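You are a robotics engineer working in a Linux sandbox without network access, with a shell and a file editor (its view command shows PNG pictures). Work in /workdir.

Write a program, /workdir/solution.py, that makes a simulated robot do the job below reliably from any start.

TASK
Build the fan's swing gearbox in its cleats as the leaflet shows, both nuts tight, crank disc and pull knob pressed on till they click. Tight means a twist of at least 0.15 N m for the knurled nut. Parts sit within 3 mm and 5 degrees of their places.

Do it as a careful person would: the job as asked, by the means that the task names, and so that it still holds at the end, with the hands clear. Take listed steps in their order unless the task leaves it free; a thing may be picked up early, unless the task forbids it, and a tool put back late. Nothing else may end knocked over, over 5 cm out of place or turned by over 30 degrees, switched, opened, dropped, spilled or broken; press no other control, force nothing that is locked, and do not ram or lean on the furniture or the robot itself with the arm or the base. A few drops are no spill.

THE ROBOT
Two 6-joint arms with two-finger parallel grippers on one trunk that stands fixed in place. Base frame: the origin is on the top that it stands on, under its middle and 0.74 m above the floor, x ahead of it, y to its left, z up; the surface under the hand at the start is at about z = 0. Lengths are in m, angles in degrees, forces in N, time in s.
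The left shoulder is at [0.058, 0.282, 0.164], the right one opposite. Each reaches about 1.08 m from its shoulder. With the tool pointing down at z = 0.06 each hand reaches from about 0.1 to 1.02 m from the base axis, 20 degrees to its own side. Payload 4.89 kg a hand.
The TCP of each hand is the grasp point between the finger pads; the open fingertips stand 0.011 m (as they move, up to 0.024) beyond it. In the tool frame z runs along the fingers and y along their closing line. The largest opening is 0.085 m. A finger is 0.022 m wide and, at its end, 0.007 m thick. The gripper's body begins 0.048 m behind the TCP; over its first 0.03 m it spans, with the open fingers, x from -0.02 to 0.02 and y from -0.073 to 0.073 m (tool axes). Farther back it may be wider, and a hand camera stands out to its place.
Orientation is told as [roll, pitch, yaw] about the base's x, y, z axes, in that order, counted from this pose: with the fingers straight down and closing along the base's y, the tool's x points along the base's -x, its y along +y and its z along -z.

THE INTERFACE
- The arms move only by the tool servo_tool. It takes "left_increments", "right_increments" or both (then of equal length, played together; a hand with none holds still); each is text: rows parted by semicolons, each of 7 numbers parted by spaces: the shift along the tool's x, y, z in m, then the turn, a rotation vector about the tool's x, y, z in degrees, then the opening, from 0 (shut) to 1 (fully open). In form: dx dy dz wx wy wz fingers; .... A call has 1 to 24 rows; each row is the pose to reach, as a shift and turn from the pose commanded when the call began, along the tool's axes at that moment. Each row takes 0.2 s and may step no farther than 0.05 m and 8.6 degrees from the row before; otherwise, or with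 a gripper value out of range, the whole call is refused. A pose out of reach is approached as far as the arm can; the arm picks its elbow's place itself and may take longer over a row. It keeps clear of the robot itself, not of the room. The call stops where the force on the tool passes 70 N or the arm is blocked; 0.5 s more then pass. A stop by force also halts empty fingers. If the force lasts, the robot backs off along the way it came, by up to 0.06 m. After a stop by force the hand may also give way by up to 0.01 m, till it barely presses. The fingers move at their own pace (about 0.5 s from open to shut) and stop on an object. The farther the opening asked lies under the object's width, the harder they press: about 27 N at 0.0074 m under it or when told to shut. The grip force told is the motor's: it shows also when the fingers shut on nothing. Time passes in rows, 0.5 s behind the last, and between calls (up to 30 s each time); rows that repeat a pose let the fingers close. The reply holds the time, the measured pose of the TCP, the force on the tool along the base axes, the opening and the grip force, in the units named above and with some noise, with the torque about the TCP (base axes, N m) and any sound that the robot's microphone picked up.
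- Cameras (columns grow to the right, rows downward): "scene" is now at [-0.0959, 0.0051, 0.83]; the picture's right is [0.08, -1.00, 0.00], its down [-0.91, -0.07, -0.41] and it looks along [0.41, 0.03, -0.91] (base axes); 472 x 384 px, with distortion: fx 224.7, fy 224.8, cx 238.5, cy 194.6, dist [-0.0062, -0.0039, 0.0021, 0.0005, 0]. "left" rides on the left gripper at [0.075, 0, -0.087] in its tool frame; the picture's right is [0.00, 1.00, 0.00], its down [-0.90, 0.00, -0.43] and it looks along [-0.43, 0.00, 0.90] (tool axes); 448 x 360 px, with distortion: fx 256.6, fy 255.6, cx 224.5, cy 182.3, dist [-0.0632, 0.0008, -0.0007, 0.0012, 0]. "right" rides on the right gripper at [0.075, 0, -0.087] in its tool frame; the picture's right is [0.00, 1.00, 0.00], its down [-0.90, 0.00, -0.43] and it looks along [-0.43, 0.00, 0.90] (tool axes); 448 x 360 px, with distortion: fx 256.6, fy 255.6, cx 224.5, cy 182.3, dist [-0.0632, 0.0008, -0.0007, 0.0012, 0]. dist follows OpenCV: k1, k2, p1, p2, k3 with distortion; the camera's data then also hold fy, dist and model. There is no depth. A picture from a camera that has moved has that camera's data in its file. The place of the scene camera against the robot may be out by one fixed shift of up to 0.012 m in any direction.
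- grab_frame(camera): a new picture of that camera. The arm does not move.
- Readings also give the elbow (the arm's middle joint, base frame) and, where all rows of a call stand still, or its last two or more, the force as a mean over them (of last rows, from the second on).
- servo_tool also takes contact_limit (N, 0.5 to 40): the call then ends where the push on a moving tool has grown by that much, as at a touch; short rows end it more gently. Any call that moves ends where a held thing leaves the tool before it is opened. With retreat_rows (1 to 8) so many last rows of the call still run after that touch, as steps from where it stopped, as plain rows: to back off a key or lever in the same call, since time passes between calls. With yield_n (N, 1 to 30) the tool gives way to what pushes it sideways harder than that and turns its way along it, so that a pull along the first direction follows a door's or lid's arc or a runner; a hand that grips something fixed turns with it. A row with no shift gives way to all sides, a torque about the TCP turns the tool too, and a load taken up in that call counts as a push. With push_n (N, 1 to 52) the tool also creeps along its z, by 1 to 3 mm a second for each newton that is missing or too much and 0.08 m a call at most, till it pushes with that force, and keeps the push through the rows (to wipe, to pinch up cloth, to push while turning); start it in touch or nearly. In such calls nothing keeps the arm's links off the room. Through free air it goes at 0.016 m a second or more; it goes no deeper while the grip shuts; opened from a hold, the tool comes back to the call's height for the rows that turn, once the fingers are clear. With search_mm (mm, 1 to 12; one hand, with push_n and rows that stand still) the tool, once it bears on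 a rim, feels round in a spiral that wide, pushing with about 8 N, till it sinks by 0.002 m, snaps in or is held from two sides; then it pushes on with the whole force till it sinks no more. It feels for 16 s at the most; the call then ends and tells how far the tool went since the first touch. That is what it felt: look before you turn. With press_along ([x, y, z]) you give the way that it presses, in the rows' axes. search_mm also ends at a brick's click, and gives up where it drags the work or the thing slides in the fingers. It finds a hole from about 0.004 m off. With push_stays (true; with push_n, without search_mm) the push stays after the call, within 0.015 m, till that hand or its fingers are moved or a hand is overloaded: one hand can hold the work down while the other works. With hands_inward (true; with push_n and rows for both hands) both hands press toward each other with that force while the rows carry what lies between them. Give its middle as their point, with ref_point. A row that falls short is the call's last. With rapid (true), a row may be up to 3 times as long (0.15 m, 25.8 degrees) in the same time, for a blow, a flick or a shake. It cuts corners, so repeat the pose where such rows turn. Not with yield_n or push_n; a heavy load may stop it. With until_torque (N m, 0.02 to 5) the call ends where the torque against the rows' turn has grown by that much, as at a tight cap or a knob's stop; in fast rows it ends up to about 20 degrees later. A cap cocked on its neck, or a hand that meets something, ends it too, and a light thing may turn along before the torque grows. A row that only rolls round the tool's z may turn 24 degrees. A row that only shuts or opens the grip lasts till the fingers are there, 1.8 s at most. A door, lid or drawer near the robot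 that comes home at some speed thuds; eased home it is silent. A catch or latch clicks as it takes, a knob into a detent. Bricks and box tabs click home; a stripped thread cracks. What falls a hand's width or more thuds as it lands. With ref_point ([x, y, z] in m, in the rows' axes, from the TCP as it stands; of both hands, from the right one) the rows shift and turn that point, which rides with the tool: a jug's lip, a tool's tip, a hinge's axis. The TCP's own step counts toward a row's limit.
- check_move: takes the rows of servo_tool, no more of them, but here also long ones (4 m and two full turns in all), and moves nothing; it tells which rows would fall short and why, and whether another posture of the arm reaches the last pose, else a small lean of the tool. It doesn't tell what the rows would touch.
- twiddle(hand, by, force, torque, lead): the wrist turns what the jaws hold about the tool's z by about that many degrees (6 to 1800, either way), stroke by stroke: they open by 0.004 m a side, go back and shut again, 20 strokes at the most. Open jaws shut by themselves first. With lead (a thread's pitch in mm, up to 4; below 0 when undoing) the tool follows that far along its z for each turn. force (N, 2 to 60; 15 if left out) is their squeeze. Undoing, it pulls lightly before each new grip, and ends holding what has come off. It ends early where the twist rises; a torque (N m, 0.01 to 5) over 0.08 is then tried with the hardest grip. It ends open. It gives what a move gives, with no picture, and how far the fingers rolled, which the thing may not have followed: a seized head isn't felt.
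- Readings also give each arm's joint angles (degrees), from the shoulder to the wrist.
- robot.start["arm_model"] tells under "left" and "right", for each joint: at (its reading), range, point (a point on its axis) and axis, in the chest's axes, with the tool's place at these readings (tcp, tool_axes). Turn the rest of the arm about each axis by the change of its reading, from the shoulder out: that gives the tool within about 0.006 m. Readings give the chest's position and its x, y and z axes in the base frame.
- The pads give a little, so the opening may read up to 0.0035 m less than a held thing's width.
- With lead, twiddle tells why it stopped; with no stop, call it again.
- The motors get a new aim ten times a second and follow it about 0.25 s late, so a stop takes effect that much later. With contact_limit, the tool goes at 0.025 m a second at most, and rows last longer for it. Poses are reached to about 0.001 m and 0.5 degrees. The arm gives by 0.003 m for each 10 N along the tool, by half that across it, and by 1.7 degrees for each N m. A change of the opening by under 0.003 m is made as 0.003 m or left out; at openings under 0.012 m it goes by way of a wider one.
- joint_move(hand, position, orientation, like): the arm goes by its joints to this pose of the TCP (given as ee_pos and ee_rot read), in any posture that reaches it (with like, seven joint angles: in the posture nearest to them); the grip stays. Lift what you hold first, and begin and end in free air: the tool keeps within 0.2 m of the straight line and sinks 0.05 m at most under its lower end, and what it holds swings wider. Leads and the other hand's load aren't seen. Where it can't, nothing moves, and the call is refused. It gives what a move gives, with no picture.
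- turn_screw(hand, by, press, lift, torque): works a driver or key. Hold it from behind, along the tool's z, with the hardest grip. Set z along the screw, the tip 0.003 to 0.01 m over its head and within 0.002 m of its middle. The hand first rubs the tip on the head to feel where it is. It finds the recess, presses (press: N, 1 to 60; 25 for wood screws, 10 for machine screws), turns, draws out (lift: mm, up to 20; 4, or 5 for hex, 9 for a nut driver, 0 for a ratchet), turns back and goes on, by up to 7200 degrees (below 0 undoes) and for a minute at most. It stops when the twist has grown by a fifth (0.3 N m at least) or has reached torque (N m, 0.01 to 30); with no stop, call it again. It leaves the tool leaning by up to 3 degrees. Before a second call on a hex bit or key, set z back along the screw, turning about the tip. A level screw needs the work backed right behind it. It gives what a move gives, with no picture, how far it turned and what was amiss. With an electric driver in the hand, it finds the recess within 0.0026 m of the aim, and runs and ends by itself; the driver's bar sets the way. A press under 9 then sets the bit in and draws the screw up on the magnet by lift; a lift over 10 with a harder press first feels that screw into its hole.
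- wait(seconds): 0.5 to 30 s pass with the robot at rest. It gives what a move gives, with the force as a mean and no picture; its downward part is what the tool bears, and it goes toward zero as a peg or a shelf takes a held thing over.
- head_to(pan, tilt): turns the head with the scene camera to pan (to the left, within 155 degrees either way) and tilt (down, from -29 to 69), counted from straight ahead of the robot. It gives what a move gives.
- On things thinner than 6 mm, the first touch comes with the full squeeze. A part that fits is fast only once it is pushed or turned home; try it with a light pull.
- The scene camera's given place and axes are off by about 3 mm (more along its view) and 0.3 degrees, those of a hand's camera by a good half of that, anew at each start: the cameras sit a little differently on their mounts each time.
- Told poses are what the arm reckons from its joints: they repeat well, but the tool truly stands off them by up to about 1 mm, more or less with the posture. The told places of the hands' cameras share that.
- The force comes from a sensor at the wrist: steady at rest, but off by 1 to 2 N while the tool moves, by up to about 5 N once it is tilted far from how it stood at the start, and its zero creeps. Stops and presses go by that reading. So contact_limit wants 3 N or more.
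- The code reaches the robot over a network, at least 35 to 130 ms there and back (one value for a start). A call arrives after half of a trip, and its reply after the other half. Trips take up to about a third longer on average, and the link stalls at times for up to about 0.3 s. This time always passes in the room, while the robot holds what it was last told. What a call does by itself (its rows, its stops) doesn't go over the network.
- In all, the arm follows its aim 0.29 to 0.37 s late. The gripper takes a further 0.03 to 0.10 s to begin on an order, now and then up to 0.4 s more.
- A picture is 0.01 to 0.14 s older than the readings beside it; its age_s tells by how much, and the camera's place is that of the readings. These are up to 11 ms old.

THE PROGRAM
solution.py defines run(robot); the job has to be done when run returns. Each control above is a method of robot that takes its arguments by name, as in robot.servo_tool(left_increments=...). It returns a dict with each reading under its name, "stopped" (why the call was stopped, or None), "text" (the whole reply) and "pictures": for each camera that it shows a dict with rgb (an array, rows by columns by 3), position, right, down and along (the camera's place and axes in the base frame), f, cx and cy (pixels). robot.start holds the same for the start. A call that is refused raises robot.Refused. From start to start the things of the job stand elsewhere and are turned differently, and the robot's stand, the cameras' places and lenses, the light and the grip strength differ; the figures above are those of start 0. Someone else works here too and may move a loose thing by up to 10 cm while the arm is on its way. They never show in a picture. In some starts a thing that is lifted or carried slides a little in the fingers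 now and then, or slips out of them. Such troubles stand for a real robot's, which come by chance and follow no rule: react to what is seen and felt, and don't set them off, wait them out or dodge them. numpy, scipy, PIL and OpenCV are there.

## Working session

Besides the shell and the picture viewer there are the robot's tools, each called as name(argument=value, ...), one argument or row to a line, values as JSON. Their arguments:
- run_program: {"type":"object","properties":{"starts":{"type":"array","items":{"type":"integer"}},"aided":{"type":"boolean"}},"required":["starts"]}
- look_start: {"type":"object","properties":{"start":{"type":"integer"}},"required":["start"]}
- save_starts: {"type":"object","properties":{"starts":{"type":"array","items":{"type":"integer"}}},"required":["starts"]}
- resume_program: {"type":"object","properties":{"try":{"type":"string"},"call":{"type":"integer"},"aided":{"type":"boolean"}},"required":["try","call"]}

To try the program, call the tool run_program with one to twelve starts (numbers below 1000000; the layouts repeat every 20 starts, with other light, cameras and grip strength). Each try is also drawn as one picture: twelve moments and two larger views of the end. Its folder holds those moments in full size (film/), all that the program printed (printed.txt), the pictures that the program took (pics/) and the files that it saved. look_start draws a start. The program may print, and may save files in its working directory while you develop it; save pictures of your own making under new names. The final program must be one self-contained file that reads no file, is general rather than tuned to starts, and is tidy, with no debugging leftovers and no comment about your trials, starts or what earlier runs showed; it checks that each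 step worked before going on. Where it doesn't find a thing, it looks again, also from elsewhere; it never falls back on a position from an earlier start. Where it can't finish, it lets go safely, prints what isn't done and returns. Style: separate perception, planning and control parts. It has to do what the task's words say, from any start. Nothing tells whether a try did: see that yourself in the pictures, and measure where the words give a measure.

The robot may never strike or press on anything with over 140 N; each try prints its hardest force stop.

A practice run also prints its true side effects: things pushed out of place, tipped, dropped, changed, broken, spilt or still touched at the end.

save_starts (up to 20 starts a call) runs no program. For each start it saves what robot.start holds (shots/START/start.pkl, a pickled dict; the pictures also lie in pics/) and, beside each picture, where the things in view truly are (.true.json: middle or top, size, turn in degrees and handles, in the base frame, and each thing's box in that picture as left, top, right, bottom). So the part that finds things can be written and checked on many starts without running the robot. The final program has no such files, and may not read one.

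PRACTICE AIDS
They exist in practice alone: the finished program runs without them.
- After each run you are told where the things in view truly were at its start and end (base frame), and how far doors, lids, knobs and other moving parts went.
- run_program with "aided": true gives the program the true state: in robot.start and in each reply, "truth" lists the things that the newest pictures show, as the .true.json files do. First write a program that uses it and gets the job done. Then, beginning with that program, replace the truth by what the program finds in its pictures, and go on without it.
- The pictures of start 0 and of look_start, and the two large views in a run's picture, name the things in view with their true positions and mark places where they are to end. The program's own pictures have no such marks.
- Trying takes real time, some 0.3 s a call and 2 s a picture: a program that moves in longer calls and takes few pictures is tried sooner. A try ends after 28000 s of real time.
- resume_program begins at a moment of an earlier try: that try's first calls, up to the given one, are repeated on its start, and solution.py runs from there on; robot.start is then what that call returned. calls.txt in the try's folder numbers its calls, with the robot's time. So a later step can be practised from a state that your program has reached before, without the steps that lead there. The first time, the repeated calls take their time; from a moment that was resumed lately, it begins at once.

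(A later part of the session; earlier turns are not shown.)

run_program(
  starts=[2,5,7,8,9,10,12,13,14,15,1,17],
  aided=true,
)

```text
start 2: the program ran to its end; ended at 1099 s after 668 calls; force stops 0; side effects: none; picture: runs/021_start2/film.png
truly, at the start (base frame, m): worm shaft middle [0.227, 0.135, 0.039], turned -90.0 degrees; bearing block middle [0.207, 0.2, 0.03], turned -90.0 degrees; bearing block middle [0.262, 0.2, 0.03], turned -90.0 degrees; large crank gear middle [0.322, 0.14, 0.047], turned -90.0 degrees; pinion spindle middle [0.327, 0.21, 0.05], turned -90.0 degrees; worm wheel middle [0.217, 0.27, 0.032], turned -90.0 degrees; clutch ring middle [0.287, 0.27, 0.028], turned -90.0 degrees; gearbox cover middle [0.317, -0.135, 0.039], turned -90.0 degrees; knurled nut middle [0.207, -0.235, 0.031], turned -90.0 degrees; knurled nut middle [0.267, -0.235, 0.031], turned -90.0 degrees; crank disc middle [0.217, -0.11, 0.035], turned -90.0 degrees; pull knob middle [0.217, -0.17, 0.04], turned -90.0 degrees; leaflet middle [0.602, 0.016, 0.133], turned -90.0 degrees; blue job board middle [0.327, 0.015, 0.02], turned -90.0 degrees; gear case middle [0.242, 0.015, 0.05], turned -90.0 degrees
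truly, at the end (base frame, m): worm shaft middle [0.242, 0.047, 0.044], turned -89.0 degrees; bearing block middle [0.223, 0.047, 0.053], turned -89.0 degrees; bearing block middle [0.261, 0.047, 0.053], turned -89.0 degrees; large crank gear middle [0.243, -0.003, 0.053], turned -89.0 degrees; pinion spindle middle [0.242, 0.025, 0.055], turned -89.0 degrees; worm wheel middle [0.242, 0.025, 0.047], turned -89.0 degrees; clutch ring middle [0.242, 0.025, 0.058], turned -89.0 degrees; gearbox cover middle [0.243, 0.016, 0.051], turned -90.0 degrees; knurled nut middle [0.242, 0.07, 0.072], turned -124.0 degrees; knurled nut middle [0.243, -0.04, 0.072], turned -123.0 degrees; crank disc middle [0.243, -0.003, 0.077], turned -88.0 degrees; pull knob middle [0.242, 0.025, 0.086], turned -90.0 degrees; blue work shorts middle [0.49, -0.497, 0.004], its own corners (two of the hem, then the upper outer ends) [[0.254, -0.313, 0.002], [0.253, -0.324, 0.008], [0.731, -0.442, 0.007], [0.731, -0.438, -0.002]], the middle of its top edge [0.73, -0.637, 0.0], 53% lying open; leaflet middle [0.602, 0.016, 0.133], turned -90.0 degrees; blue job board middle [0.327, 0.015, 0.02], turned -90.0 degrees; gear case middle [0.242, 0.015, 0.05], turned -90.0 degrees
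The gearbox is built.
 real 1416 cpu 43

start 5: the program ran to its end; ended at 1224 s after 1436 calls; force stops 0; side effects: none; picture: runs/021_start5/film.png
truly, at the start (base frame, m): worm shaft middle [0.177, 0.135, 0.039], turned -90.0 degrees; bearing block middle [0.157, 0.2, 0.03], turned -90.0 degrees; bearing block middle [0.212, 0.2, 0.03], turned -90.0 degrees; large crank gear middle [0.272, 0.14, 0.047], turned -90.0 degrees; pinion spindle middle [0.277, 0.21, 0.05], turned -90.0 degrees; clutch ring middle [0.237, 0.27, 0.028], turned -90.0 degrees; gearbox cover middle [0.267, -0.135, 0.039], turned -90.0 degrees; knurled nut middle [0.157, -0.235, 0.031], turned -90.0 degrees; knurled nut middle [0.217, -0.235, 0.031], turned -90.0 degrees; crank disc middle [0.167, -0.11, 0.035], turned -90.0 degrees; pull knob middle [0.167, -0.17, 0.04], turned -90.0 degrees; leaflet middle [0.547, 0.015, 0.133], turned -90.0 degrees; blue job board middle [0.277, 0.015, 0.02], turned -90.0 degrees
truly, at the end (base frame, m): worm shaft middle [0.191, 0.047, 0.044], turned -90.0 degrees; bearing block middle [0.173, 0.047, 0.053], turned -90.0 degrees; bearing block middle [0.211, 0.047, 0.053], turned -89.0 degrees; large crank gear middle [0.192, -0.002, 0.053], turned -90.0 degrees; pinion spindle middle [0.192, 0.026, 0.055], turned -90.0 degrees; worm wheel middle [0.192, 0.025, 0.047], turned -90.0 degrees; clutch ring middle [0.192, 0.025, 0.058], turned -90.0 degrees; gearbox cover middle [0.192, 0.015, 0.051], turned -90.0 degrees; knurled nut middle [0.192, 0.071, 0.072], turned -119.0 degrees; knurled nut middle [0.192, -0.039, 0.072], turned -125.0 degrees; crank disc middle [0.192, -0.002, 0.077], turned -89.0 degrees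; pull knob middle [0.192, 0.026, 0.086], turned -90.0 degrees; blue work shorts middle [0.44, -0.496, 0.004], its own corners (two of the hem, then the upper outer ends) [[0.204, -0.313, 0.002], [0.203, -0.324, 0.008], [0.681, -0.442, 0.007], [0.681, -0.438, -0.002]], the middle of its top edge [0.681, -0.637, 0.0], 53% lying open; leaflet middle [0.547, 0.015, 0.133], turned -90.0 degrees; blue job board middle [0.277, 0.015, 0.02], turned -90.0 degrees
The gearbox is built.
 real 1681 cpu 59

start 7: the program ran to its end; ended at 1194 s after 938 calls; force stops 0; side effects: none; picture: runs/021_start7/film.png
truly, at the start (base frame, m): worm shaft middle [0.227, 0.085, 0.039], turned -90.0 degrees; bearing block middle [0.207, 0.15, 0.03], turned -90.0 degrees; bearing block middle [0.262, 0.15, 0.03], turned -90.0 degrees; large crank gear middle [0.322, 0.09, 0.047], turned -90.0 degrees; pinion spindle middle [0.327, 0.16, 0.05], turned -90.0 degrees; worm wheel middle [0.217, 0.22, 0.032], turned -90.0 degrees; clutch ring middle [0.287, 0.22, 0.028], turned -90.0 degrees; gearbox cover middle [0.317, -0.185, 0.039], turned -90.0 degrees; knurled nut middle [0.207, -0.285, 0.031], turned -90.0 degrees; knurled nut middle [0.267, -0.285, 0.031], turned -90.0 degrees; crank disc middle [0.217, -0.16, 0.035], turned -90.0 degrees; pull knob middle [0.217, -0.22, 0.04], turned -90.0 degrees; leaflet middle [0.597, -0.035, 0.133], turned -90.0 degrees; blue job board middle [0.327, -0.035, 0.02], turned -90.0 degrees
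truly, at the end (base frame, m): worm shaft middle [0.243, -0.003, 0.044], turned -90.0 degrees; bearing block middle [0.223, -0.004, 0.053], turned -90.0 degrees; bearing block middle [0.261, -0.004, 0.053], turned -89.0 degrees; large crank gear middle [0.243, -0.053, 0.053], turned -90.0 degrees; pinion spindle middle [0.242, -0.025, 0.055], turned -90.0 degrees; worm wheel middle [0.242, -0.025, 0.047], turned -89.0 degrees; clutch ring middle [0.242, -0.025, 0.058], turned -89.0 degrees; gearbox cover middle [0.243, -0.035, 0.051], turned -90.0 degrees; knurled nut middle [0.242, 0.02, 0.072], turned -123.0 degrees; knurled nut middle [0.243, -0.09, 0.072], turned -125.0 degrees; crank disc middle [0.243, -0.053, 0.077], turned -89.0 degrees; pull knob middle [0.242, -0.025, 0.086], turned -90.0 degrees; blue work shorts middle [0.49, -0.547, 0.004], its own corners (two of the hem, then the upper outer ends) [[0.254, -0.363, 0.002], [0.253, -0.374, 0.008], [0.731, -0.492, 0.007], [0.731, -0.488, -0.002]], the middle of its top edge [0.73, -0.687, 0.0], 53% lying open; leaflet middle [0.597, -0.035, 0.133], turned -90.0 degrees; blue job board middle [0.327, -0.035, 0.02], turned -90.0 degrees; gear case middle [0.242, -0.035, 0.05], turned -90.0 degrees
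The gearbox is built.
 real 1543 cpu 50

start 8: the program ran to its end; ended at 1095 s after 938 calls; force stops 0; side effects: none; picture: runs/021_start8/film.png
truly, at the start (base frame, m): worm shaft middle [0.227, 0.085, 0.039], turned -90.0 degrees; bearing block middle [0.207, 0.15, 0.03], turned -90.0 degrees; bearing block middle [0.262, 0.15, 0.03], turned -90.0 degrees; large crank gear middle [0.322, 0.09, 0.047], turned -90.0 degrees; pinion spindle middle [0.327, 0.16, 0.05], turned -90.0 degrees; worm wheel middle [0.217, 0.22, 0.032], turned -90.0 degrees; clutch ring middle [0.287, 0.22, 0.028], turned -90.0 degrees; gearbox cover middle [0.317, -0.185, 0.039], turned -90.0 degrees; knurled nut middle [0.207, -0.285, 0.031], turned -90.0 degrees; knurled nut middle [0.267, -0.285, 0.031], turned -90.0 degrees; crank disc middle [0.217, -0.16, 0.035], turned -90.0 degrees; pull knob middle [0.217, -0.22, 0.04], turned -90.0 degrees; leaflet middle [0.597, -0.035, 0.133], turned -90.0 degrees; blue job board middle [0.327, -0.035, 0.02], turned -90.0 degrees; gear case middle [0.242, -0.035, 0.05], turned -90.0 degrees
truly, at the end (base frame, m): worm shaft middle [0.241, -0.003, 0.044], turned -89.0 degrees; bearing block middle [0.223, -0.003, 0.053], turned -89.0 degrees; bearing block middle [0.261, -0.003, 0.053], turned -89.0 degrees; large crank gear middle [0.242, -0.053, 0.053], turned -89.0 degrees; pinion spindle middle [0.242, -0.025, 0.055], turned -90.0 degrees; worm wheel middle [0.242, -0.025, 0.047], turned -90.0 degrees; clutch ring middle [0.242, -0.025, 0.058], turned -90.0 degrees; gearbox cover middle [0.242, -0.034, 0.051], turned -90.0 degrees; knurled nut middle [0.241, 0.02, 0.072], turned -125.0 degrees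; knurled nut middle [0.242, -0.09, 0.072], turned -123.0 degrees; crank disc middle [0.242, -0.053, 0.077], turned -87.0 degrees; pull knob middle [0.242, -0.025, 0.086], turned -90.0 degrees; blue work shorts middle [0.49, -0.547, 0.004], its own corners (two of the hem, then the upper outer ends) [[0.254, -0.363, 0.002], [0.253, -0.374, 0.008], [0.731, -0.492, 0.007], [0.731, -0.488, -0.002]], the middle of its top edge [0.73, -0.687, 0.0], 53% lying open; leaflet middle [0.597, -0.035, 0.133], turned -90.0 degrees; blue job board middle [0.327, -0.035, 0.02], turned -90.0 degrees; gear case middle [0.242, -0.035, 0.05], turned -89.0 degrees
The gearbox is built.
 real 1464 cpu 50

start 9: the program ran to its end; ended at 1174 s after 911 calls; force stops 0; side effects: none; picture: runs/021_start9/film.png
truly, at the start (base frame, m): worm shaft middle [0.227, 0.085, 0.039], turned -90.0 degrees; bearing block middle [0.207, 0.15, 0.03], turned -90.0 degrees; bearing block middle [0.262, 0.15, 0.03], turned -90.0 degrees; large crank gear middle [0.322, 0.09, 0.047], turned -90.0 degrees; pinion spindle middle [0.327, 0.16, 0.05], turned -90.0 degrees; worm wheel middle [0.217, 0.22, 0.032], turned -90.0 degrees; clutch ring middle [0.287, 0.22, 0.028], turned -90.0 degrees; gearbox cover middle [0.317, -0.185, 0.039], turned -90.0 degrees; knurled nut middle [0.207, -0.285, 0.031], turned -90.0 degrees; knurled nut middle [0.267, -0.285, 0.031], turned -90.0 degrees; crank disc middle [0.217, -0.16, 0.035], turned -90.0 degrees; pull knob middle [0.217, -0.22, 0.04], turned -90.0 degrees; leaflet middle [0.597, -0.035, 0.133], turned -90.0 degrees; blue job board middle [0.327, -0.035, 0.02], turned -90.0 degrees; gear case middle [0.242, -0.035,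 0.05], turned -90.0 degrees
truly, at the end (base frame, m): worm shaft middle [0.243, -0.003, 0.044], turned -91.0 degrees; bearing block middle [0.261, -0.003, 0.053], turned -91.0 degrees; bearing block middle [0.224, -0.003, 0.053], turned -91.0 degrees; large crank gear middle [0.242, -0.052, 0.053], turned -90.0 degrees; pinion spindle middle [0.242, -0.025, 0.055], turned -91.0 degrees; worm wheel middle [0.242, -0.025, 0.047], turned -91.0 degrees; clutch ring middle [0.242, -0.025, 0.058], turned -91.0 degrees; gearbox cover middle [0.243, -0.034, 0.051], turned -91.0 degrees; knurled nut middle [0.243, 0.02, 0.072], turned -120.0 degrees; knurled nut middle [0.242, -0.09, 0.072], turned -119.0 degrees; crank disc middle [0.242, -0.052, 0.077], turned -88.0 degrees; pull knob middle [0.242, -0.025, 0.086], turned -90.0 degrees; blue work shorts middle [0.49, -0.547, 0.004], its own corners (two of the hem, then the upper outer ends) [[0.254, -0.363, 0.002], [0.253, -0.374, 0.008], [0.731, -0.492, 0.007], [0.731, -0.488, -0.002]], the middle of its top edge [0.73, -0.687, 0.0], 53% lying open; leaflet middle [0.597, -0.035, 0.133], turned -90.0 degrees; blue job board middle [0.327, -0.035, 0.02], turned -90.0 degrees; gear case middle [0.242, -0.035, 0.05], turned -90.0 degrees
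The gearbox is built.
 real 1518 cpu 51

start 10: the program ran to its end; ended at 1178 s after 980 calls; force stops 0; side effects: none; picture: runs/021_start10/film.png
truly, at the start (base frame, m): worm shaft middle [0.227, 0.085, 0.039], turned -90.0 degrees; bearing block middle [0.207, 0.15, 0.03], turned -90.0 degrees; bearing block middle [0.262, 0.15, 0.03], turned -90.0 degrees; large crank gear middle [0.322, 0.09, 0.047], turned -90.0 degrees; pinion spindle middle [0.327, 0.16, 0.05], turned -90.0 degrees; worm wheel middle [0.217, 0.22, 0.032], turned -90.0 degrees; clutch ring middle [0.287, 0.22, 0.028], turned -90.0 degrees; gearbox cover middle [0.317, -0.185, 0.039], turned -90.0 degrees; knurled nut middle [0.207, -0.285, 0.031], turned -90.0 degrees; knurled nut middle [0.267, -0.285, 0.031], turned -90.0 degrees; crank disc middle [0.217, -0.16, 0.035], turned -90.0 degrees; pull knob middle [0.217, -0.22, 0.04], turned -90.0 degrees; leaflet middle [0.597, -0.035, 0.133], turned -90.0 degrees; blue job board middle [0.327, -0.035, 0.02], turned -90.0 degrees; gear case middle [0.242, -0.035, 0.05], turned -90.0 degrees
truly, at the end (base frame, m): worm shaft middle [0.241, -0.003, 0.044], turned -90.0 degrees; bearing block middle [0.222, -0.003, 0.053], turned -90.0 degrees; bearing block middle [0.26, -0.003, 0.053], turned -90.0 degrees; large crank gear middle [0.242, -0.052, 0.053], turned -95.0 degrees; pinion spindle middle [0.242, -0.025, 0.055], turned -89.0 degrees; worm wheel middle [0.242, -0.025, 0.047], turned -89.0 degrees; clutch ring middle [0.242, -0.025, 0.058], turned -89.0 degrees; gearbox cover middle [0.242, -0.035, 0.051], turned -89.0 degrees; knurled nut middle [0.242, 0.02, 0.072], turned -123.0 degrees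; knurled nut middle [0.242, -0.09, 0.072], turned -125.0 degrees; crank disc middle [0.242, -0.052, 0.077], turned -87.0 degrees; pull knob middle [0.242, -0.025, 0.086], turned -90.0 degrees; blue work shorts middle [0.49, -0.547, 0.004], its own corners (two of the hem, then the upper outer ends) [[0.254, -0.363, 0.002], [0.253, -0.374, 0.008], [0.731, -0.492, 0.007], [0.731, -0.488, -0.002]], the middle of its top edge [0.73, -0.687, 0.0], 53% lying open; leaflet middle [0.597, -0.035, 0.133], turned -90.0 degrees; blue job board middle [0.327, -0.035, 0.02], turned -90.0 degrees; gear case middle [0.242, -0.035, 0.05], turned -90.0 degrees
The gearbox is built.
 real 1565 cpu 53

start 12: the program ran to its end; ended at 1175 s after 936 calls; force stops 0; side effects: none; picture: runs/021_start12/film.png
truly, at the start (base frame, m): worm shaft middle [0.227, 0.085, 0.039], turned -90.0 degrees; bearing block middle [0.207, 0.15, 0.03], turned -90.0 degrees; bearing block middle [0.262, 0.15, 0.03], turned -90.0 degrees; large crank gear middle [0.322, 0.09, 0.047], turned -90.0 degrees; pinion spindle middle [0.327, 0.16, 0.05], turned -90.0 degrees; worm wheel middle [0.217, 0.22, 0.032], turned -90.0 degrees; clutch ring middle [0.287, 0.22, 0.028], turned -90.0 degrees; gearbox cover middle [0.317, -0.185, 0.039], turned -90.0 degrees; knurled nut middle [0.207, -0.285, 0.031], turned -90.0 degrees; knurled nut middle [0.267, -0.285, 0.031], turned -90.0 degrees; crank disc middle [0.217, -0.16, 0.035], turned -90.0 degrees; pull knob middle [0.217, -0.22, 0.04], turned -90.0 degrees; leaflet middle [0.597, -0.035, 0.133], turned -90.0 degrees; blue job board middle [0.327, -0.035, 0.02], turned -90.0 degrees; blue work shorts middle [0.49,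 -0.547, 0.004], its own corners (two of the hem, then the upper outer ends) [[0.254, -0.363, 0.002], [0.253, -0.374, 0.008], [0.731, -0.492, 0.007], [0.731, -0.488, -0.002]], the middle of its top edge [0.73, -0.687, 0.0], 53% lying open
truly, at the end (base frame, m): worm shaft middle [0.242, -0.003, 0.044], turned -89.0 degrees; bearing block middle [0.223, -0.003, 0.053], turned -90.0 degrees; bearing block middle [0.261, -0.003, 0.053], turned -90.0 degrees; large crank gear middle [0.242, -0.052, 0.053], turned -89.0 degrees; pinion spindle middle [0.242, -0.024, 0.055], turned -89.0 degrees; worm wheel middle [0.242, -0.024, 0.047], turned -89.0 degrees; clutch ring middle [0.242, -0.024, 0.058], turned -89.0 degrees; gearbox cover middle [0.242, -0.034, 0.051], turned -89.0 degrees; knurled nut middle [0.242, 0.02, 0.072], turned -125.0 degrees; knurled nut middle [0.243, -0.09, 0.072], turned -122.0 degrees; crank disc middle [0.242, -0.052, 0.077], turned -88.0 degrees; pull knob middle [0.242, -0.024, 0.086], turned -90.0 degrees; blue work shorts middle [0.49, -0.547, 0.004], its own corners (two of the hem, then the upper outer ends) [[0.254, -0.363, 0.002], [0.253, -0.374, 0.008], [0.731, -0.492, 0.007], [0.731, -0.488, -0.002]], the middle of its top edge [0.73, -0.687, 0.0], 53% lying open; leaflet middle [0.597, -0.035, 0.133], turned -90.0 degrees; blue job board middle [0.327, -0.035, 0.02], turned -90.0 degrees; gear case middle [0.242, -0.035, 0.05], turned -90.0 degrees
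The gearbox is built.
 real 1531 cpu 52

start 13: the program ran to its end; ended at 1277 s after 1039 calls; force stops 0; side effects: none; picture: runs/021_start13/film.png
truly, at the start (base frame, m): worm shaft middle [0.227, 0.085, 0.039], turned -90.0 degrees; bearing block middle [0.207, 0.15, 0.03], turned -90.0 degrees; bearing block middle [0.262, 0.15, 0.03], turned -90.0 degrees; large crank gear middle [0.322, 0.09, 0.047], turned -90.0 degrees; pinion spindle middle [0.327, 0.16, 0.05], turned -90.0 degrees; worm wheel middle [0.217, 0.22, 0.032], turned -90.0 degrees; clutch ring middle [0.287, 0.22, 0.028], turned -90.0 degrees; gearbox cover middle [0.317, -0.185, 0.039], turned -90.0 degrees; knurled nut middle [0.207, -0.285, 0.031], turned -90.0 degrees; knurled nut middle [0.267, -0.285, 0.031], turned -90.0 degrees; crank disc middle [0.217, -0.16, 0.035], turned -90.0 degrees; pull knob middle [0.217, -0.22, 0.04], turned -90.0 degrees; leaflet middle [0.597, -0.035, 0.133], turned -90.0 degrees; blue job board middle [0.327, -0.035, 0.02], turned -90.0 degrees; gear case middle [0.242, -0.035, 0.05], turned -90.0 degrees
truly, at the end (base frame, m): worm shaft middle [0.242, -0.003, 0.044], turned -89.0 degrees; bearing block middle [0.223, -0.003, 0.053], turned -89.0 degrees; bearing block middle [0.261, -0.003, 0.053], turned -89.0 degrees; large crank gear middle [0.242, -0.053, 0.053], turned -87.0 degrees; pinion spindle middle [0.242, -0.025, 0.055], turned -89.0 degrees; worm wheel middle [0.242, -0.025, 0.047], turned -89.0 degrees; clutch ring middle [0.242, -0.025, 0.058], turned -89.0 degrees; gearbox cover middle [0.243, -0.035, 0.051], turned -90.0 degrees; knurled nut middle [0.242, 0.02, 0.072], turned -125.0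 degrees; knurled nut middle [0.243, -0.09, 0.072], turned -125.0 degrees; crank disc middle [0.242, -0.053, 0.077], turned -88.0 degrees; pull knob middle [0.242, -0.025, 0.086], turned -90.0 degrees; blue work shorts middle [0.49, -0.547, 0.004], its own corners (two of the hem, then the upper outer ends) [[0.254, -0.363, 0.002], [0.253, -0.374, 0.008], [0.731, -0.492, 0.007], [0.731, -0.488, -0.002]], the middle of its top edge [0.73, -0.687, 0.0], 53% lying open; leaflet middle [0.597, -0.035, 0.133], turned -90.0 degrees; blue job board middle [0.327, -0.035, 0.02], turned -90.0 degrees; gear case middle [0.242, -0.035, 0.05], turned -90.0 degrees
The gearbox is built.
 real 1646 cpu 60

start 14: the program ran to its end; ended at 1189 s after 930 calls; force stops 0; side effects: none; picture: runs/021_start14/film.png
truly, at the start (base frame, m): worm shaft middle [0.227, 0.085, 0.039], turned -90.0 degrees; bearing block middle [0.207, 0.15, 0.03], turned -90.0 degrees; bearing block middle [0.262, 0.15, 0.03], turned -90.0 degrees; large crank gear middle [0.322, 0.09, 0.047], turned -90.0 degrees; pinion spindle middle [0.327, 0.16, 0.05], turned -90.0 degrees; worm wheel middle [0.217, 0.22, 0.032], turned -90.0 degrees; clutch ring middle [0.287, 0.22, 0.028], turned -90.0 degrees; gearbox cover middle [0.317, -0.185, 0.039], turned -90.0 degrees; knurled nut middle [0.207, -0.285, 0.031], turned -90.0 degrees; knurled nut middle [0.267, -0.285, 0.031], turned -90.0 degrees; crank disc middle [0.217, -0.16, 0.035], turned -90.0 degrees; pull knob middle [0.217, -0.22, 0.04], turned -90.0 degrees; leaflet middle [0.597, -0.035, 0.133], turned -90.0 degrees
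truly, at the end (base frame, m): worm shaft middle [0.243, -0.003, 0.044], turned -90.0 degrees; bearing block middle [0.223, -0.003, 0.053], turned -90.0 degrees; bearing block middle [0.261, -0.003, 0.053], turned -90.0 degrees; large crank gear middle [0.242, -0.053, 0.053], turned -90.0 degrees; pinion spindle middle [0.242, -0.025, 0.055], turned -90.0 degrees; worm wheel middle [0.243, -0.025, 0.047], turned -90.0 degrees; clutch ring middle [0.242, -0.025, 0.058], turned -90.0 degrees; gearbox cover middle [0.243, -0.034, 0.051], turned -90.0 degrees; knurled nut middle [0.242, 0.02, 0.072], turned -123.0 degrees; knurled nut middle [0.243, -0.09, 0.072], turned -124.0 degrees; crank disc middle [0.242, -0.053, 0.077], turned -88.0 degrees; pull knob middle [0.242, -0.025, 0.086], turned -90.0 degrees; blue work shorts middle [0.49, -0.547, 0.004], its own corners (two of the hem, then the upper outer ends) [[0.254, -0.363, 0.002], [0.253, -0.374, 0.008], [0.731, -0.492, 0.007], [0.731, -0.488, -0.002]], the middle of its top edge [0.73, -0.687, 0.0], 53% lying open; leaflet middle [0.597, -0.035, 0.133], turned -90.0 degrees; blue job board middle [0.327, -0.035, 0.02], turned -90.0 degrees; gear case middle [0.242, -0.035, 0.05], turned -90.0 degrees
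The gearbox is built.
 real 1532 cpu 50

start 15: the program ran to its end; ended at 1221 s after 925 calls; force stops 0; side effects: none; picture: runs/021_start15/film.png
truly, at the start (base frame, m): worm shaft middle [0.227, 0.085, 0.039], turned -90.0 degrees; bearing block middle [0.207, 0.15, 0.03], turned -90.0 degrees; bearing block middle [0.262, 0.15, 0.03], turned -90.0 degrees; large crank gear middle [0.322, 0.09, 0.047], turned -90.0 degrees; pinion spindle middle [0.327, 0.16, 0.05], turned -90.0 degrees; worm wheel middle [0.217, 0.22, 0.032], turned -90.0 degrees; clutch ring middle [0.287, 0.22, 0.028], turned -90.0 degrees; gearbox cover middle [0.317, -0.185, 0.039], turned -90.0 degrees; knurled nut middle [0.207, -0.285, 0.031], turned -90.0 degrees; knurled nut middle [0.267, -0.285, 0.031], turned -90.0 degrees; crank disc middle [0.217, -0.16, 0.035], turned -90.0 degrees; pull knob middle [0.217, -0.22, 0.04], turned -90.0 degrees; leaflet middle [0.597, -0.035, 0.133], turned -90.0 degrees; blue job board middle [0.327, -0.035, 0.02], turned -90.0 degrees
truly, at the end (base frame, m): worm shaft middle [0.242, -0.003, 0.044], turned -90.0 degrees; bearing block middle [0.223, -0.003, 0.053], turned -90.0 degrees; bearing block middle [0.261, -0.003, 0.053], turned -90.0 degrees; large crank gear middle [0.242, -0.053, 0.053], turned -90.0 degrees; pinion spindle middle [0.242, -0.025, 0.055], turned -90.0 degrees; worm wheel middle [0.242, -0.025, 0.047], turned -90.0 degrees; clutch ring middle [0.242, -0.025, 0.058], turned -99.0 degrees; gearbox cover middle [0.242, -0.034, 0.051], turned -90.0 degrees; knurled nut middle [0.242, 0.02, 0.072], turned -116.0 degrees; knurled nut middle [0.242, -0.09, 0.072], turned -121.0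 degrees; crank disc middle [0.242, -0.053, 0.077], turned -89.0 degrees; pull knob middle [0.242, -0.025, 0.086], turned -90.0 degrees; blue work shorts middle [0.49, -0.547, 0.004], its own corners (two of the hem, then the upper outer ends) [[0.254, -0.363, 0.002], [0.253, -0.374, 0.008], [0.731, -0.492, 0.007], [0.731, -0.488, -0.002]], the middle of its top edge [0.73, -0.687, 0.0], 53% lying open; leaflet middle [0.597, -0.035, 0.133], turned -90.0 degrees; blue job board middle [0.327, -0.035, 0.02], turned -90.0 degrees; gear case middle [0.242, -0.035, 0.05], turned -90.0 degrees
The gearbox is built.
 real 1560 cpu 50

start 1: the program ran to its end; ended at 777 s after 824 calls; force stops 0; side effects: none; picture: runs/021_start1/film.png
truly, at the start (base frame, m): worm shaft middle [0.227, 0.185, 0.039], turned -90.0 degrees; bearing block middle [0.207, 0.25, 0.03], turned -90.0 degrees; bearing block middle [0.262, 0.25, 0.03], turned -90.0 degrees; large crank gear middle [0.322, 0.19, 0.047], turned -90.0 degrees; pinion spindle middle [0.327, 0.26, 0.05], turned -90.0 degrees; clutch ring middle [0.287, 0.32, 0.028], turned -90.0 degrees; gearbox cover middle [0.317, -0.085, 0.039], turned -90.0 degrees; knurled nut middle [0.207, -0.185, 0.031], turned -90.0 degrees; knurled nut middle [0.267, -0.185, 0.031], turned -90.0 degrees; crank disc middle [0.217, -0.06, 0.035], turned -90.0 degrees; pull knob middle [0.217, -0.12, 0.04], turned -90.0 degrees; leaflet middle [0.601, 0.048, 0.133], turned -91.0 degrees; blue job board middle [0.327, 0.065, 0.02], turned -90.0 degrees; gear case middle [0.242, 0.065, 0.05], turned -90.0 degrees
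truly, at the end (base frame, m): worm shaft middle [0.243, 0.096, 0.044], turned 90.0 degrees; bearing block middle [0.207, 0.25, 0.03], turned -90.0 degrees; bearing block middle [0.327, 0.066, 0.03], turned -90.0 degrees; large crank gear middle [0.322, 0.19, 0.047], turned -90.0 degrees; pinion spindle middle [0.327, 0.26, 0.05], turned -90.0 degrees; worm wheel middle [0.388, 0.164, 0.032], turned -90.0 degrees; clutch ring middle [0.343, 0.129, 0.028], turned -90.0 degrees; gearbox cover middle [0.317, -0.085, 0.039], turned -90.0 degrees; knurled nut middle [0.207, -0.185, 0.031], turned -90.0 degrees; knurled nut middle [0.267, -0.185, 0.031], turned -90.0 degrees; crank disc middle [0.217, -0.06, 0.035], turned -90.0 degrees; pull knob middle [0.217, -0.12, 0.04], turned -90.0 degrees; blue work shorts middle [0.49, -0.447, 0.004], its own corners (two of the hem, then the upper outer ends) [[0.254, -0.263, 0.002], [0.253, -0.274, 0.008], [0.731, -0.392, 0.007], [0.731, -0.388, -0.002]], the middle of its top edge [0.73, -0.587, 0.0], 53% lying open; leaflet middle [0.601, 0.048, 0.133], turned -91.0 degrees; blue job board middle [0.327, 0.065, 0.02], turned -90.0 degrees; gear case middle [0.242, 0.065, 0.05], turned -90.0 degrees
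Stopped: the bearing block cannot be taken where it lies.
Not done: bearing block, bearing block, large crank gear, pinion spindle, worm wheel, clutch ring, cover, knurled nut, knurled nut, crank disc, pull knob.
 real 993 cpu 53

start 17: the program ran to its end; ended at 318 s after 255 calls; force stops 0; side effects: none; picture: runs/021_start17/film.png
truly, at the start (base frame, m): worm shaft middle [0.227, 0.085, 0.039], turned -90.0 degrees; bearing block middle [0.207, 0.15, 0.03], turned -90.0 degrees; bearing block middle [0.262, 0.15, 0.03], turned -90.0 degrees; large crank gear middle [0.322, 0.09, 0.047], turned -90.0 degrees; pinion spindle middle [0.327, 0.16, 0.05], turned -90.0 degrees; worm wheel middle [0.217, 0.22, 0.032], turned -90.0 degrees; clutch ring middle [0.287, 0.22, 0.028], turned -90.0 degrees; gearbox cover middle [0.317, -0.185, 0.039], turned -90.0 degrees; knurled nut middle [0.207, -0.285, 0.031], turned -90.0 degrees; knurled nut middle [0.267, -0.285, 0.031], turned -90.0 degrees; crank disc middle [0.217, -0.16, 0.035], turned -90.0 degrees; pull knob middle [0.217, -0.22, 0.04], turned -90.0 degrees; leaflet middle [0.597, -0.035, 0.133], turned -90.0 degrees; blue work shorts middle [0.49, -0.547, 0.004], its own corners (two of the hem, then the upper outer ends) [[0.254, -0.363, 0.002], [0.253, -0.374, 0.008], [0.731, -0.492, 0.007], [0.731, -0.488, -0.002]], the middle of its top edge [0.73, -0.687, 0.0], 53% lying open
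truly, at the end (base frame, m): worm shaft middle [0.242, -0.004, 0.044], turned -90.0 degrees; bearing block middle [0.207, 0.15, 0.03], turned -90.0 degrees; bearing block middle [0.263, 0.111, 0.03], turned -90.0 degrees; large crank gear middle [0.344, 0.029, 0.047], turned -90.0 degrees; pinion spindle middle [0.327, 0.16, 0.05], turned -90.0 degrees; worm wheel middle [0.217, 0.22, 0.032], turned -90.0 degrees; clutch ring middle [0.287, 0.22, 0.028], turned -90.0 degrees; gearbox cover middle [0.317, -0.185, 0.039], turned -90.0 degrees; knurled nut middle [0.207, -0.285, 0.031], turned -90.0 degrees; knurled nut middle [0.267, -0.285, 0.031], turned -90.0 degrees; crank disc middle [0.217, -0.16, 0.035], turned -90.0 degrees; pull knob middle [0.217, -0.22, 0.04], turned -90.0 degrees; blue work shorts middle [0.49, -0.547, 0.004], its own corners (two of the hem, then the upper outer ends) [[0.254, -0.363, 0.002], [0.253, -0.374, 0.008], [0.731, -0.492, 0.007], [0.731, -0.488, -0.002]], the middle of its top edge [0.73, -0.687, 0.0], 53% lying open; leaflet middle [0.597, -0.035, 0.133], turned -90.0 degrees; blue job board middle [0.327, -0.035, 0.02], turned -90.0 degrees; gear case middle [0.242, -0.035, 0.05], turned -90.0 degrees
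Stopped: the bearing block cannot be taken where it lies.
Not done: bearing block, bearing block, large crank gear, pinion spindle, worm wheel, clutch ring, cover, knurled nut, knurled nut, crank disc, pull knob.
 real 368 cpu 43
```

```bash
cd /workdir && cut -c1-210 runs/021_start17/log.txt | tail -n +3; echo; cut -c1-210 runs/021_start1/log.txt | tail -n +3 | grep -v -e 'load d' -e ' slid '
```

```text
 101 v019 discover {'wheel5': [217, 220], 'shaft0': [227, 85], 'spindle4': [327, 160], 'ring6': [287, 220], 'block1': [262, 150], 'block2': [207, 150]} gone []
 120 v019 calib [242.1 -35.   24.2] yaw -90.0 tilt 0.0 was z 24.0 [ 2.5  1.1 -1.5] 9
 130 v022 confirm worm shaft 3 [227.1  85.   33.1] yaw 90.0 tilt 0.0 e0.65 c0.68 b0.75 TRUE [227, 85] z33 yaw -90 tilt 0
 145 v024   load d [-0.1 -0.  -0. ] [ 0.4  0.  -0.1] e0.59 est [227.4  85.2  33. ] yaw 89.8 tilt 0.4  TRUE [227, 85] z33 yaw -90 tilt 0
 147 v024 take True worm shaft yaw 90 -> 90 lean 0 -> 0 hold [ 0.   0.  16.8] w 72.0 call 106
 147 v025   slid True 0.0 m0.74 est [227.6  85.6  60.4] yaw 89.8 tilt 0.4  TRUE [227, 85] z60 yaw -90 tilt 0
 149 v026   slid True -0.25 m0.52 est [240.5  -3.3  55.9] yaw 89.8 tilt 0.1  TRUE [240, -3] z55 yaw -90 tilt 0
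 157 v026   descend False foot [-31.2   0.3  13.9] F [-0.2  0.   2.9]
 170 v029 misfit worm shaft [0.1 0.1 0.1] 0.4deg e0.73 c0.67 case [ 0. -0.] -0.0  TRUE [242, -4] z38 yaw -90 tilt 0
 170 v029 built worm shaft call 127
 178 v032 confirm bearing block 3 [262.1 150.3  24.2] yaw 90.0 tilt 0.0 e0.66 c0.73 b0.94 TRUE [262, 150] z24 yaw -90 tilt 0
 191 v034   load d [-0.  0. -0.] [ 0.1 -0.  -0. ] e0.66 est [262.1 150.6  24.2] yaw 89.8 tilt 0.2  TRUE [262, 150] z24 yaw -90 tilt 0
 194 v034 take True bearing block yaw -0 -> 0 lean 0 -> 0 hold [ 0.   0.  26.8] w 22.9 call 149
 194 v035   slid True 0.0 m0.80 est [262.2 150.5  50.9] yaw 89.8 tilt 0.2  TRUE [262, 150] z51 yaw -90 tilt 0
 195 v035    >> servo_tool 152 ['stopped in row 4 (left hand): the held thing left the tool; the commanded pose is now the measured one']
 195 v035 lower False call 152
 199 v035 put_aside None call 155
 208 v038 misfit bearing block None case [-0.   0.1] 0.0  TRUE [263, 111] z24 yaw -90 tilt 0
 220 v042 misfit bearing block None case [-0.   0.1] 0.0  TRUE [263, 111] z24 yaw -90 tilt 0
 235 v047 discover {'block1': [268, 111, 90]} gone []
 248 v050 confirm bearing block 3 [257.7 111.6  29.3] yaw 89.4 tilt 90.0 e0.72 c0.73 b0.93 TRUE [263, 111] z24 yaw -90 tilt 0
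 257 v053 confirm large crank gear 3 [322.1  90.   24.2] yaw 0.0 tilt 0.0 e0.72 c0.81 b1.00 TRUE [322, 90] z24 yaw -90 tilt 0
 273 v055   load d [-0.2 -0.1 -0. ] [ 0.5 -0.  -0. ] e0.73 est [322.3  89.9  24.3] yaw 0.0 tilt 0.4  TRUE [322, 90] z24 yaw -90 tilt 0
 276 v055 take True large crank gear yaw 0 -> -0 lean 0 -> 0 hold [ 0.   0.  42.1] w 14.0 call 223
 286 v055 rearrange None call 230
 296 v058 confirm bearing block 3 [268.8 111.4  29.2] yaw -90.4 tilt 90.0 e0.60 c0.77 b0.97 TRUE [263, 111] z24 yaw -90 tilt 0
 312 v061 confirm bearing block 3 [257.4 111.6  29.2] yaw 89.8 tilt 90.0 e0.70 c0.73 b0.88 TRUE [263, 111] z24 yaw -90 tilt 0
 318 v061 worm shaft, Stopped: the bearing block cannot be taken where it lies.
Not done: bearing block, bearing block, large crank gear, pinion spindle, worm wheel, clutch ring, cover, knurled nut, knurled nut, crank disc, pull knob.


 105 v019 discover {'wheel5': [217, 320], 'shaft0': [227, 185], 'spindle4': [327, 260], 'ring6': [287, 320], 'block1': [262, 250], 'block2': [207, 250]} gone []
 125 v019 calib [242.   64.7  24.4] yaw -90.0 tilt 0.0 was z 24.9 [ 0.3  2.  -1.6] 9
 136 v022 confirm worm shaft 3 [227.3 185.1  33.2] yaw 90.0 tilt 0.0 e0.67 c0.64 b0.76 TRUE [227, 185] z33 yaw -90 tilt 0
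 155 v024 take True worm shaft yaw -90 -> -90 lean 0 -> 0 hold [ 0.   0.  16.8] w 72.1 call 104
 163 v026   descend True foot [-32.4   0.3  15.5] F [-0.2  0.3  1. ]
 170 v027   descend True foot [-32.2  -0.7  15.8] F [0.4 0.6 0.9]
 179 v028   descend False foot [-32.5   1.4  15.5] F [-1.7  2.1  9. ]
 188 v029   descend True foot [-32.4  -0.4  15.6] F [-0.3  0.3  0.3]
 198 v030   descend False foot [-32.5   0.2  15.4] F [-1.7  2.   8.9]
 206 v031   descend True foot [-31.1   0.2  20.2] F [-0.2  0.9  0.4]
 214 v032   descend True foot [-32.4   1.8  15.5] F [-0.1  0.3  1.6]
 224 v033   descend True foot [-30.1  -2.4  21.2] F [1.3 0.4 0.4]
 234 v034   descend False foot [-33.6  -0.9  15.7] F [-1.2  0.8  9. ]
 242 v035   descend True foot [-29.9   0.7  21.4] F [-1.1  1.5  1.2]
 250 v036   descend True foot [-32.2   1.8  15.6] F [-0.1  0.   0.9]
 262 v037   descend True foot [-33.   -1.8  15.5] F [ 0.1 -0.4  1. ]
 263 v037 lower False call 180
 274 v037 put_aside None call 187
 284 v040 confirm worm shaft 3 [348.6 100.3  24.4] yaw 89.9 tilt 0.4 e0.45 c0.67 b0.78 TRUE [347, 95] z24 yaw -90 tilt 87
 301 v042 take True worm shaft yaw 90 -> 90 lean 0 -> 0 hold [-0.   0.  16.8] w 72.1 call 211
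 313 v044   descend False foot [-29.2   0.9  15.3] F [-0.3  7.1  8.9]
 315 v045 lower False call 223
 326 v045 put_aside None call 230
 335 v048 confirm worm shaft 3 [349.2  96.2  24.4] yaw 82.9 tilt 0.5 e0.48 c0.70 b0.94 TRUE [349, 94] z21 yaw 89 tilt 141
 355 v050 take True worm shaft yaw 83 -> 90 lean 0 -> 1 hold [ 0.   0.  16.8] w 72.1 call 253
 365 v052    >> servo_tool 261 ['stopped in row 16 (left hand): the held thing left the tool; the commanded pose is now the measured one']
 365 v052   descend True foot [-32.3   0.3  11.4] F [1.4 0.2 1.3]
 365 v052 lower False call 261
 369 v052 put_aside None call 264
 378 v055 misfit worm shaft None case [ 0.7 -0.4] 0.2  TRUE [239, 96] z33 yaw 106 tilt 126
 390 v059 misfit worm shaft [-0.4  0.1  4. ] 1.9deg e0.53 c0.70 case [ 0.7 -0.3] 0.2  TRUE [239, 96] z33 yaw 106 tilt 126
 410 v061 take True worm shaft yaw -89 -> -90 lean 0 -> 2 hold [-0.  -0.2 16.8] w 71.6 call 300
 418 v063   descend True foot [-31.5   0.6  17. ] F [-0.1  0.8  0.8]
 426 v064   descend True foot [-31.4   1.   17.1] F [0.1 0.2 0.5]
 435 v065   descend True foot [-31.6   1.5  16.6] F [-0.4  0.2  0.1]
 441 v066   descend False foot [-31.4   0.1  16.6] F [0.4 1.4 9.8]
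 449 v067   descend True foot [-32.3   1.1  16.8] F [0.3 0.  0.9]
 459 v068   descend True foot [-31.4   0.   17.3] F [-1.4  2.   0.9]
 468 v069   descend True foot [-32.    2.1  16.8] F [-0.4 -0.4  1.4]
 470 v069    >> servo_tool 341 ['stopped in row 4 (left hand): the held thing left the tool; the commanded pose is now the measured one']
 470 v069 lower False call 341
 474 v069 put_aside None call 344
 483 v072 misfit worm shaft [-0.3  0.8  0.4] 0.3deg e0.73 c0.77 case [0.6 0.1] -0.4  TRUE [243, 96] z35 yaw 90 tilt 120
 483 v072 built worm shaft call 354
 492 v075 confirm bearing block 3 [262.2 249.8  24.4] yaw 90.1 tilt 0.0 e0.76 c0.70 b0.94 TRUE [262, 250] z24 yaw -90 tilt 0
 507 v077 take True bearing block yaw 0 -> -0 lean 0 -> 0 hold [ 0.   0.  26.8] w 22.8 call 375
 509 v078    >> servo_tool 378 ['stopped in row 4 (left hand): the held thing left the tool; the commanded pose is now the measured one']
 509 v078 lower False call 378
 513 v078 put_aside None call 381
 523 v081 misfit bearing block None case [0.5 0.1] -0.4  TRUE [261, 223] z24 yaw -90 tilt 0
 535 v085 misfit bearing block None case [0.5 0. ] -0.4  TRUE [261, 223] z24 yaw -90 tilt 0
 551 v090 discover {'block1': [267, 223, 90]} gone []
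 564 v093 confirm bearing block 3 None
 564 v093 discover {'block1': [251, 313, 90]} gone []
 576 v096 confirm bearing block 3 [251.  312.7  29.5] yaw 88.1 tilt 90.0 e0.72 c0.68 b0.98 TRUE [256, 313] z24 yaw -92 tilt 0
 585 v099 confirm clutch ring 3 [286.9 319.7  24.4] yaw -0.0 tilt 0.0 e0.87 c0.80 b1.00 TRUE [287, 320] z24 yaw -90 tilt 0
 602 v101 take True clutch ring yaw 0 -> 0 lean 0 -> 0 hold [ 0.   0.  25.8] w 20.1 call 458
 614 v101 rearrange None call 465
 624 v104 confirm bearing block 3 [250.7 312.6  29.5] yaw 88.2 tilt 90.0 e0.74 c0.67 b0.98 TRUE [256, 313] z24 yaw -92 tilt 0
 635 v107 confirm worm wheel 3 [217.2 319.6  24.4] yaw -0.0 tilt 0.0 e0.74 c0.69 b0.93 TRUE [217, 320] z24 yaw -90 tilt 0
 688 v109 take True worm wheel yaw -15 -> -15 lean 15 -> 15 hold [-2.   0.  27.1] w 28.7 call 749
 700 v109 rearrange None call 756
 710 v112 confirm bearing block 3 [256.6 312.8  24.5] yaw 87.9 tilt 0.0 e0.73 c0.70 b0.95 TRUE [256, 313] z24 yaw -92 tilt 0
 732 v114 take True bearing block yaw 88 -> 90 lean 0 -> 0 hold [ 0.   0.  27.1] w 10.0 call 792
 744 v114 rearrange None call 799
 755 v117 confirm bearing block 3 [321.5  65.8  29.5] yaw 90.2 tilt 90.0 e0.75 c0.70 b0.98 TRUE [327, 66] z24 yaw -90 tilt 0
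 772 v120 confirm bearing block 3 [332.9  66.1  28.9] yaw -89.9 tilt 90.0 e0.54 c0.69 b0.94 TRUE [327, 66] z24 yaw -90 tilt 0
 777 v120 worm shaft, Stopped: the bearing block cannot be taken where it lies.
Not done: bearing block, bearing block, large crank gear, pinion spindle, worm wheel, clutch ring, cover, knurled nut, knurled nut, crank disc, pull knob.
```

```bash
cd /workdir && python dev/odd.py $(ls -d runs/021_start* | grep -v -e start1$ -e start17$) | cut -c1-170 | grep -v 'rearrange None'
```

```text
== runs/021_start10
 283 v053 take False large crank gear yaw 0 -> -0 lean 0 -> 0 hold [ 0.   0.  42.1] w 26.4 call 233
 283 v053 put_aside None call 233
 292 v056 confirm large crank gear 3 None
 307 v061 discover {'gear3': [415, 74]} gone []
1101 v149   descend True foot [17.   0.6 48.8] F [-1.3 -0.5  1. ]
1108 v150   descend False foot [17.9  0.4 43.2] F [-0.3  0.3  3.5]
== runs/021_start12
 182 v032 discover {'block2': [257, 205]} gone []
== runs/021_start13
 253 v046   descend True foot [-30.8 -18.4  28.9] F [-0.4  0.3  0.6]
 261 v047   descend False foot [-31.5 -19.1  23.5] F [-1.3  0.2  6.2]
 302 v054 take False large crank gear yaw 0 -> -0 lean 0 -> 0 hold [ 0.   0.  42.1] w 26.4 call 238
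 302 v054 put_aside None call 238
 312 v057 confirm large crank gear 3 None
 312 v057 discover {'gear3': [379, 102]} gone []
 494 v093   slid True -0.75 m0.76 est [286.5 219.9  51.5] yaw 0.0 tilt 0.1  TRUE [287, 220] z52 yaw -90 tilt 1
 598 v112    >> servo_tool 486 ['stopped in row 4 (right hand): the held thing left the tool; the commanded pose is now the measured one']
 598 v112 take False knurled nut yaw 0 -> -0 lean 0 -> 0 hold [ 0.   0.  27.8] w 13.1 call 486
 602 v112 put_aside None call 489
 612 v115 misfit knurled nut None case [-0.2 -0.1] 0.2  TRUE [267, -285] z24 yaw -90 tilt 0
 623 v119 misfit knurled nut None case [-0.   0.3] 0.5  TRUE [267, -285] z24 yaw -90 tilt 0
 639 v124 discover {'nut8': [266, -285]} gone []
== runs/021_start14
 454 v085   slid True -0.75 m0.73 est [286.2 219.9  51.3] yaw 0.1 tilt 0.2  TRUE [287, 220] z52 yaw -90 tilt 3
== runs/021_start15
 244 v046   slid True 1.25 m0.84 est [222.8  -4.3  63.4] yaw 90.1 tilt 0.2  TRUE [223, -4] z63 yaw -90 tilt 0
 766 v109    >> twiddle 466 ['fingers rolled: 430.0', 'stopped: it turns too hard, or the strokes slip, at about 0.23 N m']
== runs/021_start2
 149 v026   slid True 0.0 m0.35 est [242.4  46.9  55.2] yaw 89.9 tilt 0.1  TRUE [242, 47] z54 yaw -90 tilt 1
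 344 v066   descend True foot [-9.7  0.4 12.6] F [ 0.2 -1.1 -0.4]
 345 v067   slid True 0.75 m0.62 est [242.7  23.9  41.6] yaw 0.0 tilt 0.1  TRUE [243, 24] z41 yaw -90 tilt 1
 352 v067   descend False foot [-9.7  0.4  4.7] F [ 0.4 -0.3  2.2]
1005 v133   descend True foot [17.5  0.2 49.1] F [-0.6 -1.7 -0.3]
1011 v134   descend True foot [17.6  0.2 49. ] F [-1.  -1.1 -0.7]
1017 v135   descend True foot [17.7  1.2 49.7] F [-0.6 -1.5 -0.5]
1026 v136   descend False foot [18.3 -0.8 43.2] F [-0.3 -0.9  1.1]
== runs/021_start5
1131 v141   descend True foot [17.6  0.5 48.9] F [0.3 0.5 0.8]
1139 v142   descend True foot [17.4  0.8 48.9] F [0.4 0.6 0.5]
1148 v143   descend False foot [17.7  0.5 42.8] F [0.2 0.1 3. ]
== runs/021_start7
 388 v069 misfit pinion spindle [ 0.2 -0.5  1.2] 0.3deg e0.67 c0.64 case [-0.1 -0.6] 0.1  TRUE [241, -25] z29 yaw -90 tilt 0
 470 v084   load d [-0.3 -0.  -0. ] [ 0.1 -0.  -0. ] e0.44 est [286.7 219.6  23.8] yaw -0.0 tilt 0.1  TRUE [287, 220] z25 yaw -90 tilt 4
== runs/021_start8
1041 v140 misfit crank disc [ 0.5 -0.   0. ] 2.5deg e0.44 c0.76 case [-0.8 -0.3] 0.6  TRUE [242, -53] z66 yaw -87 tilt 0
== runs/021_start9
```

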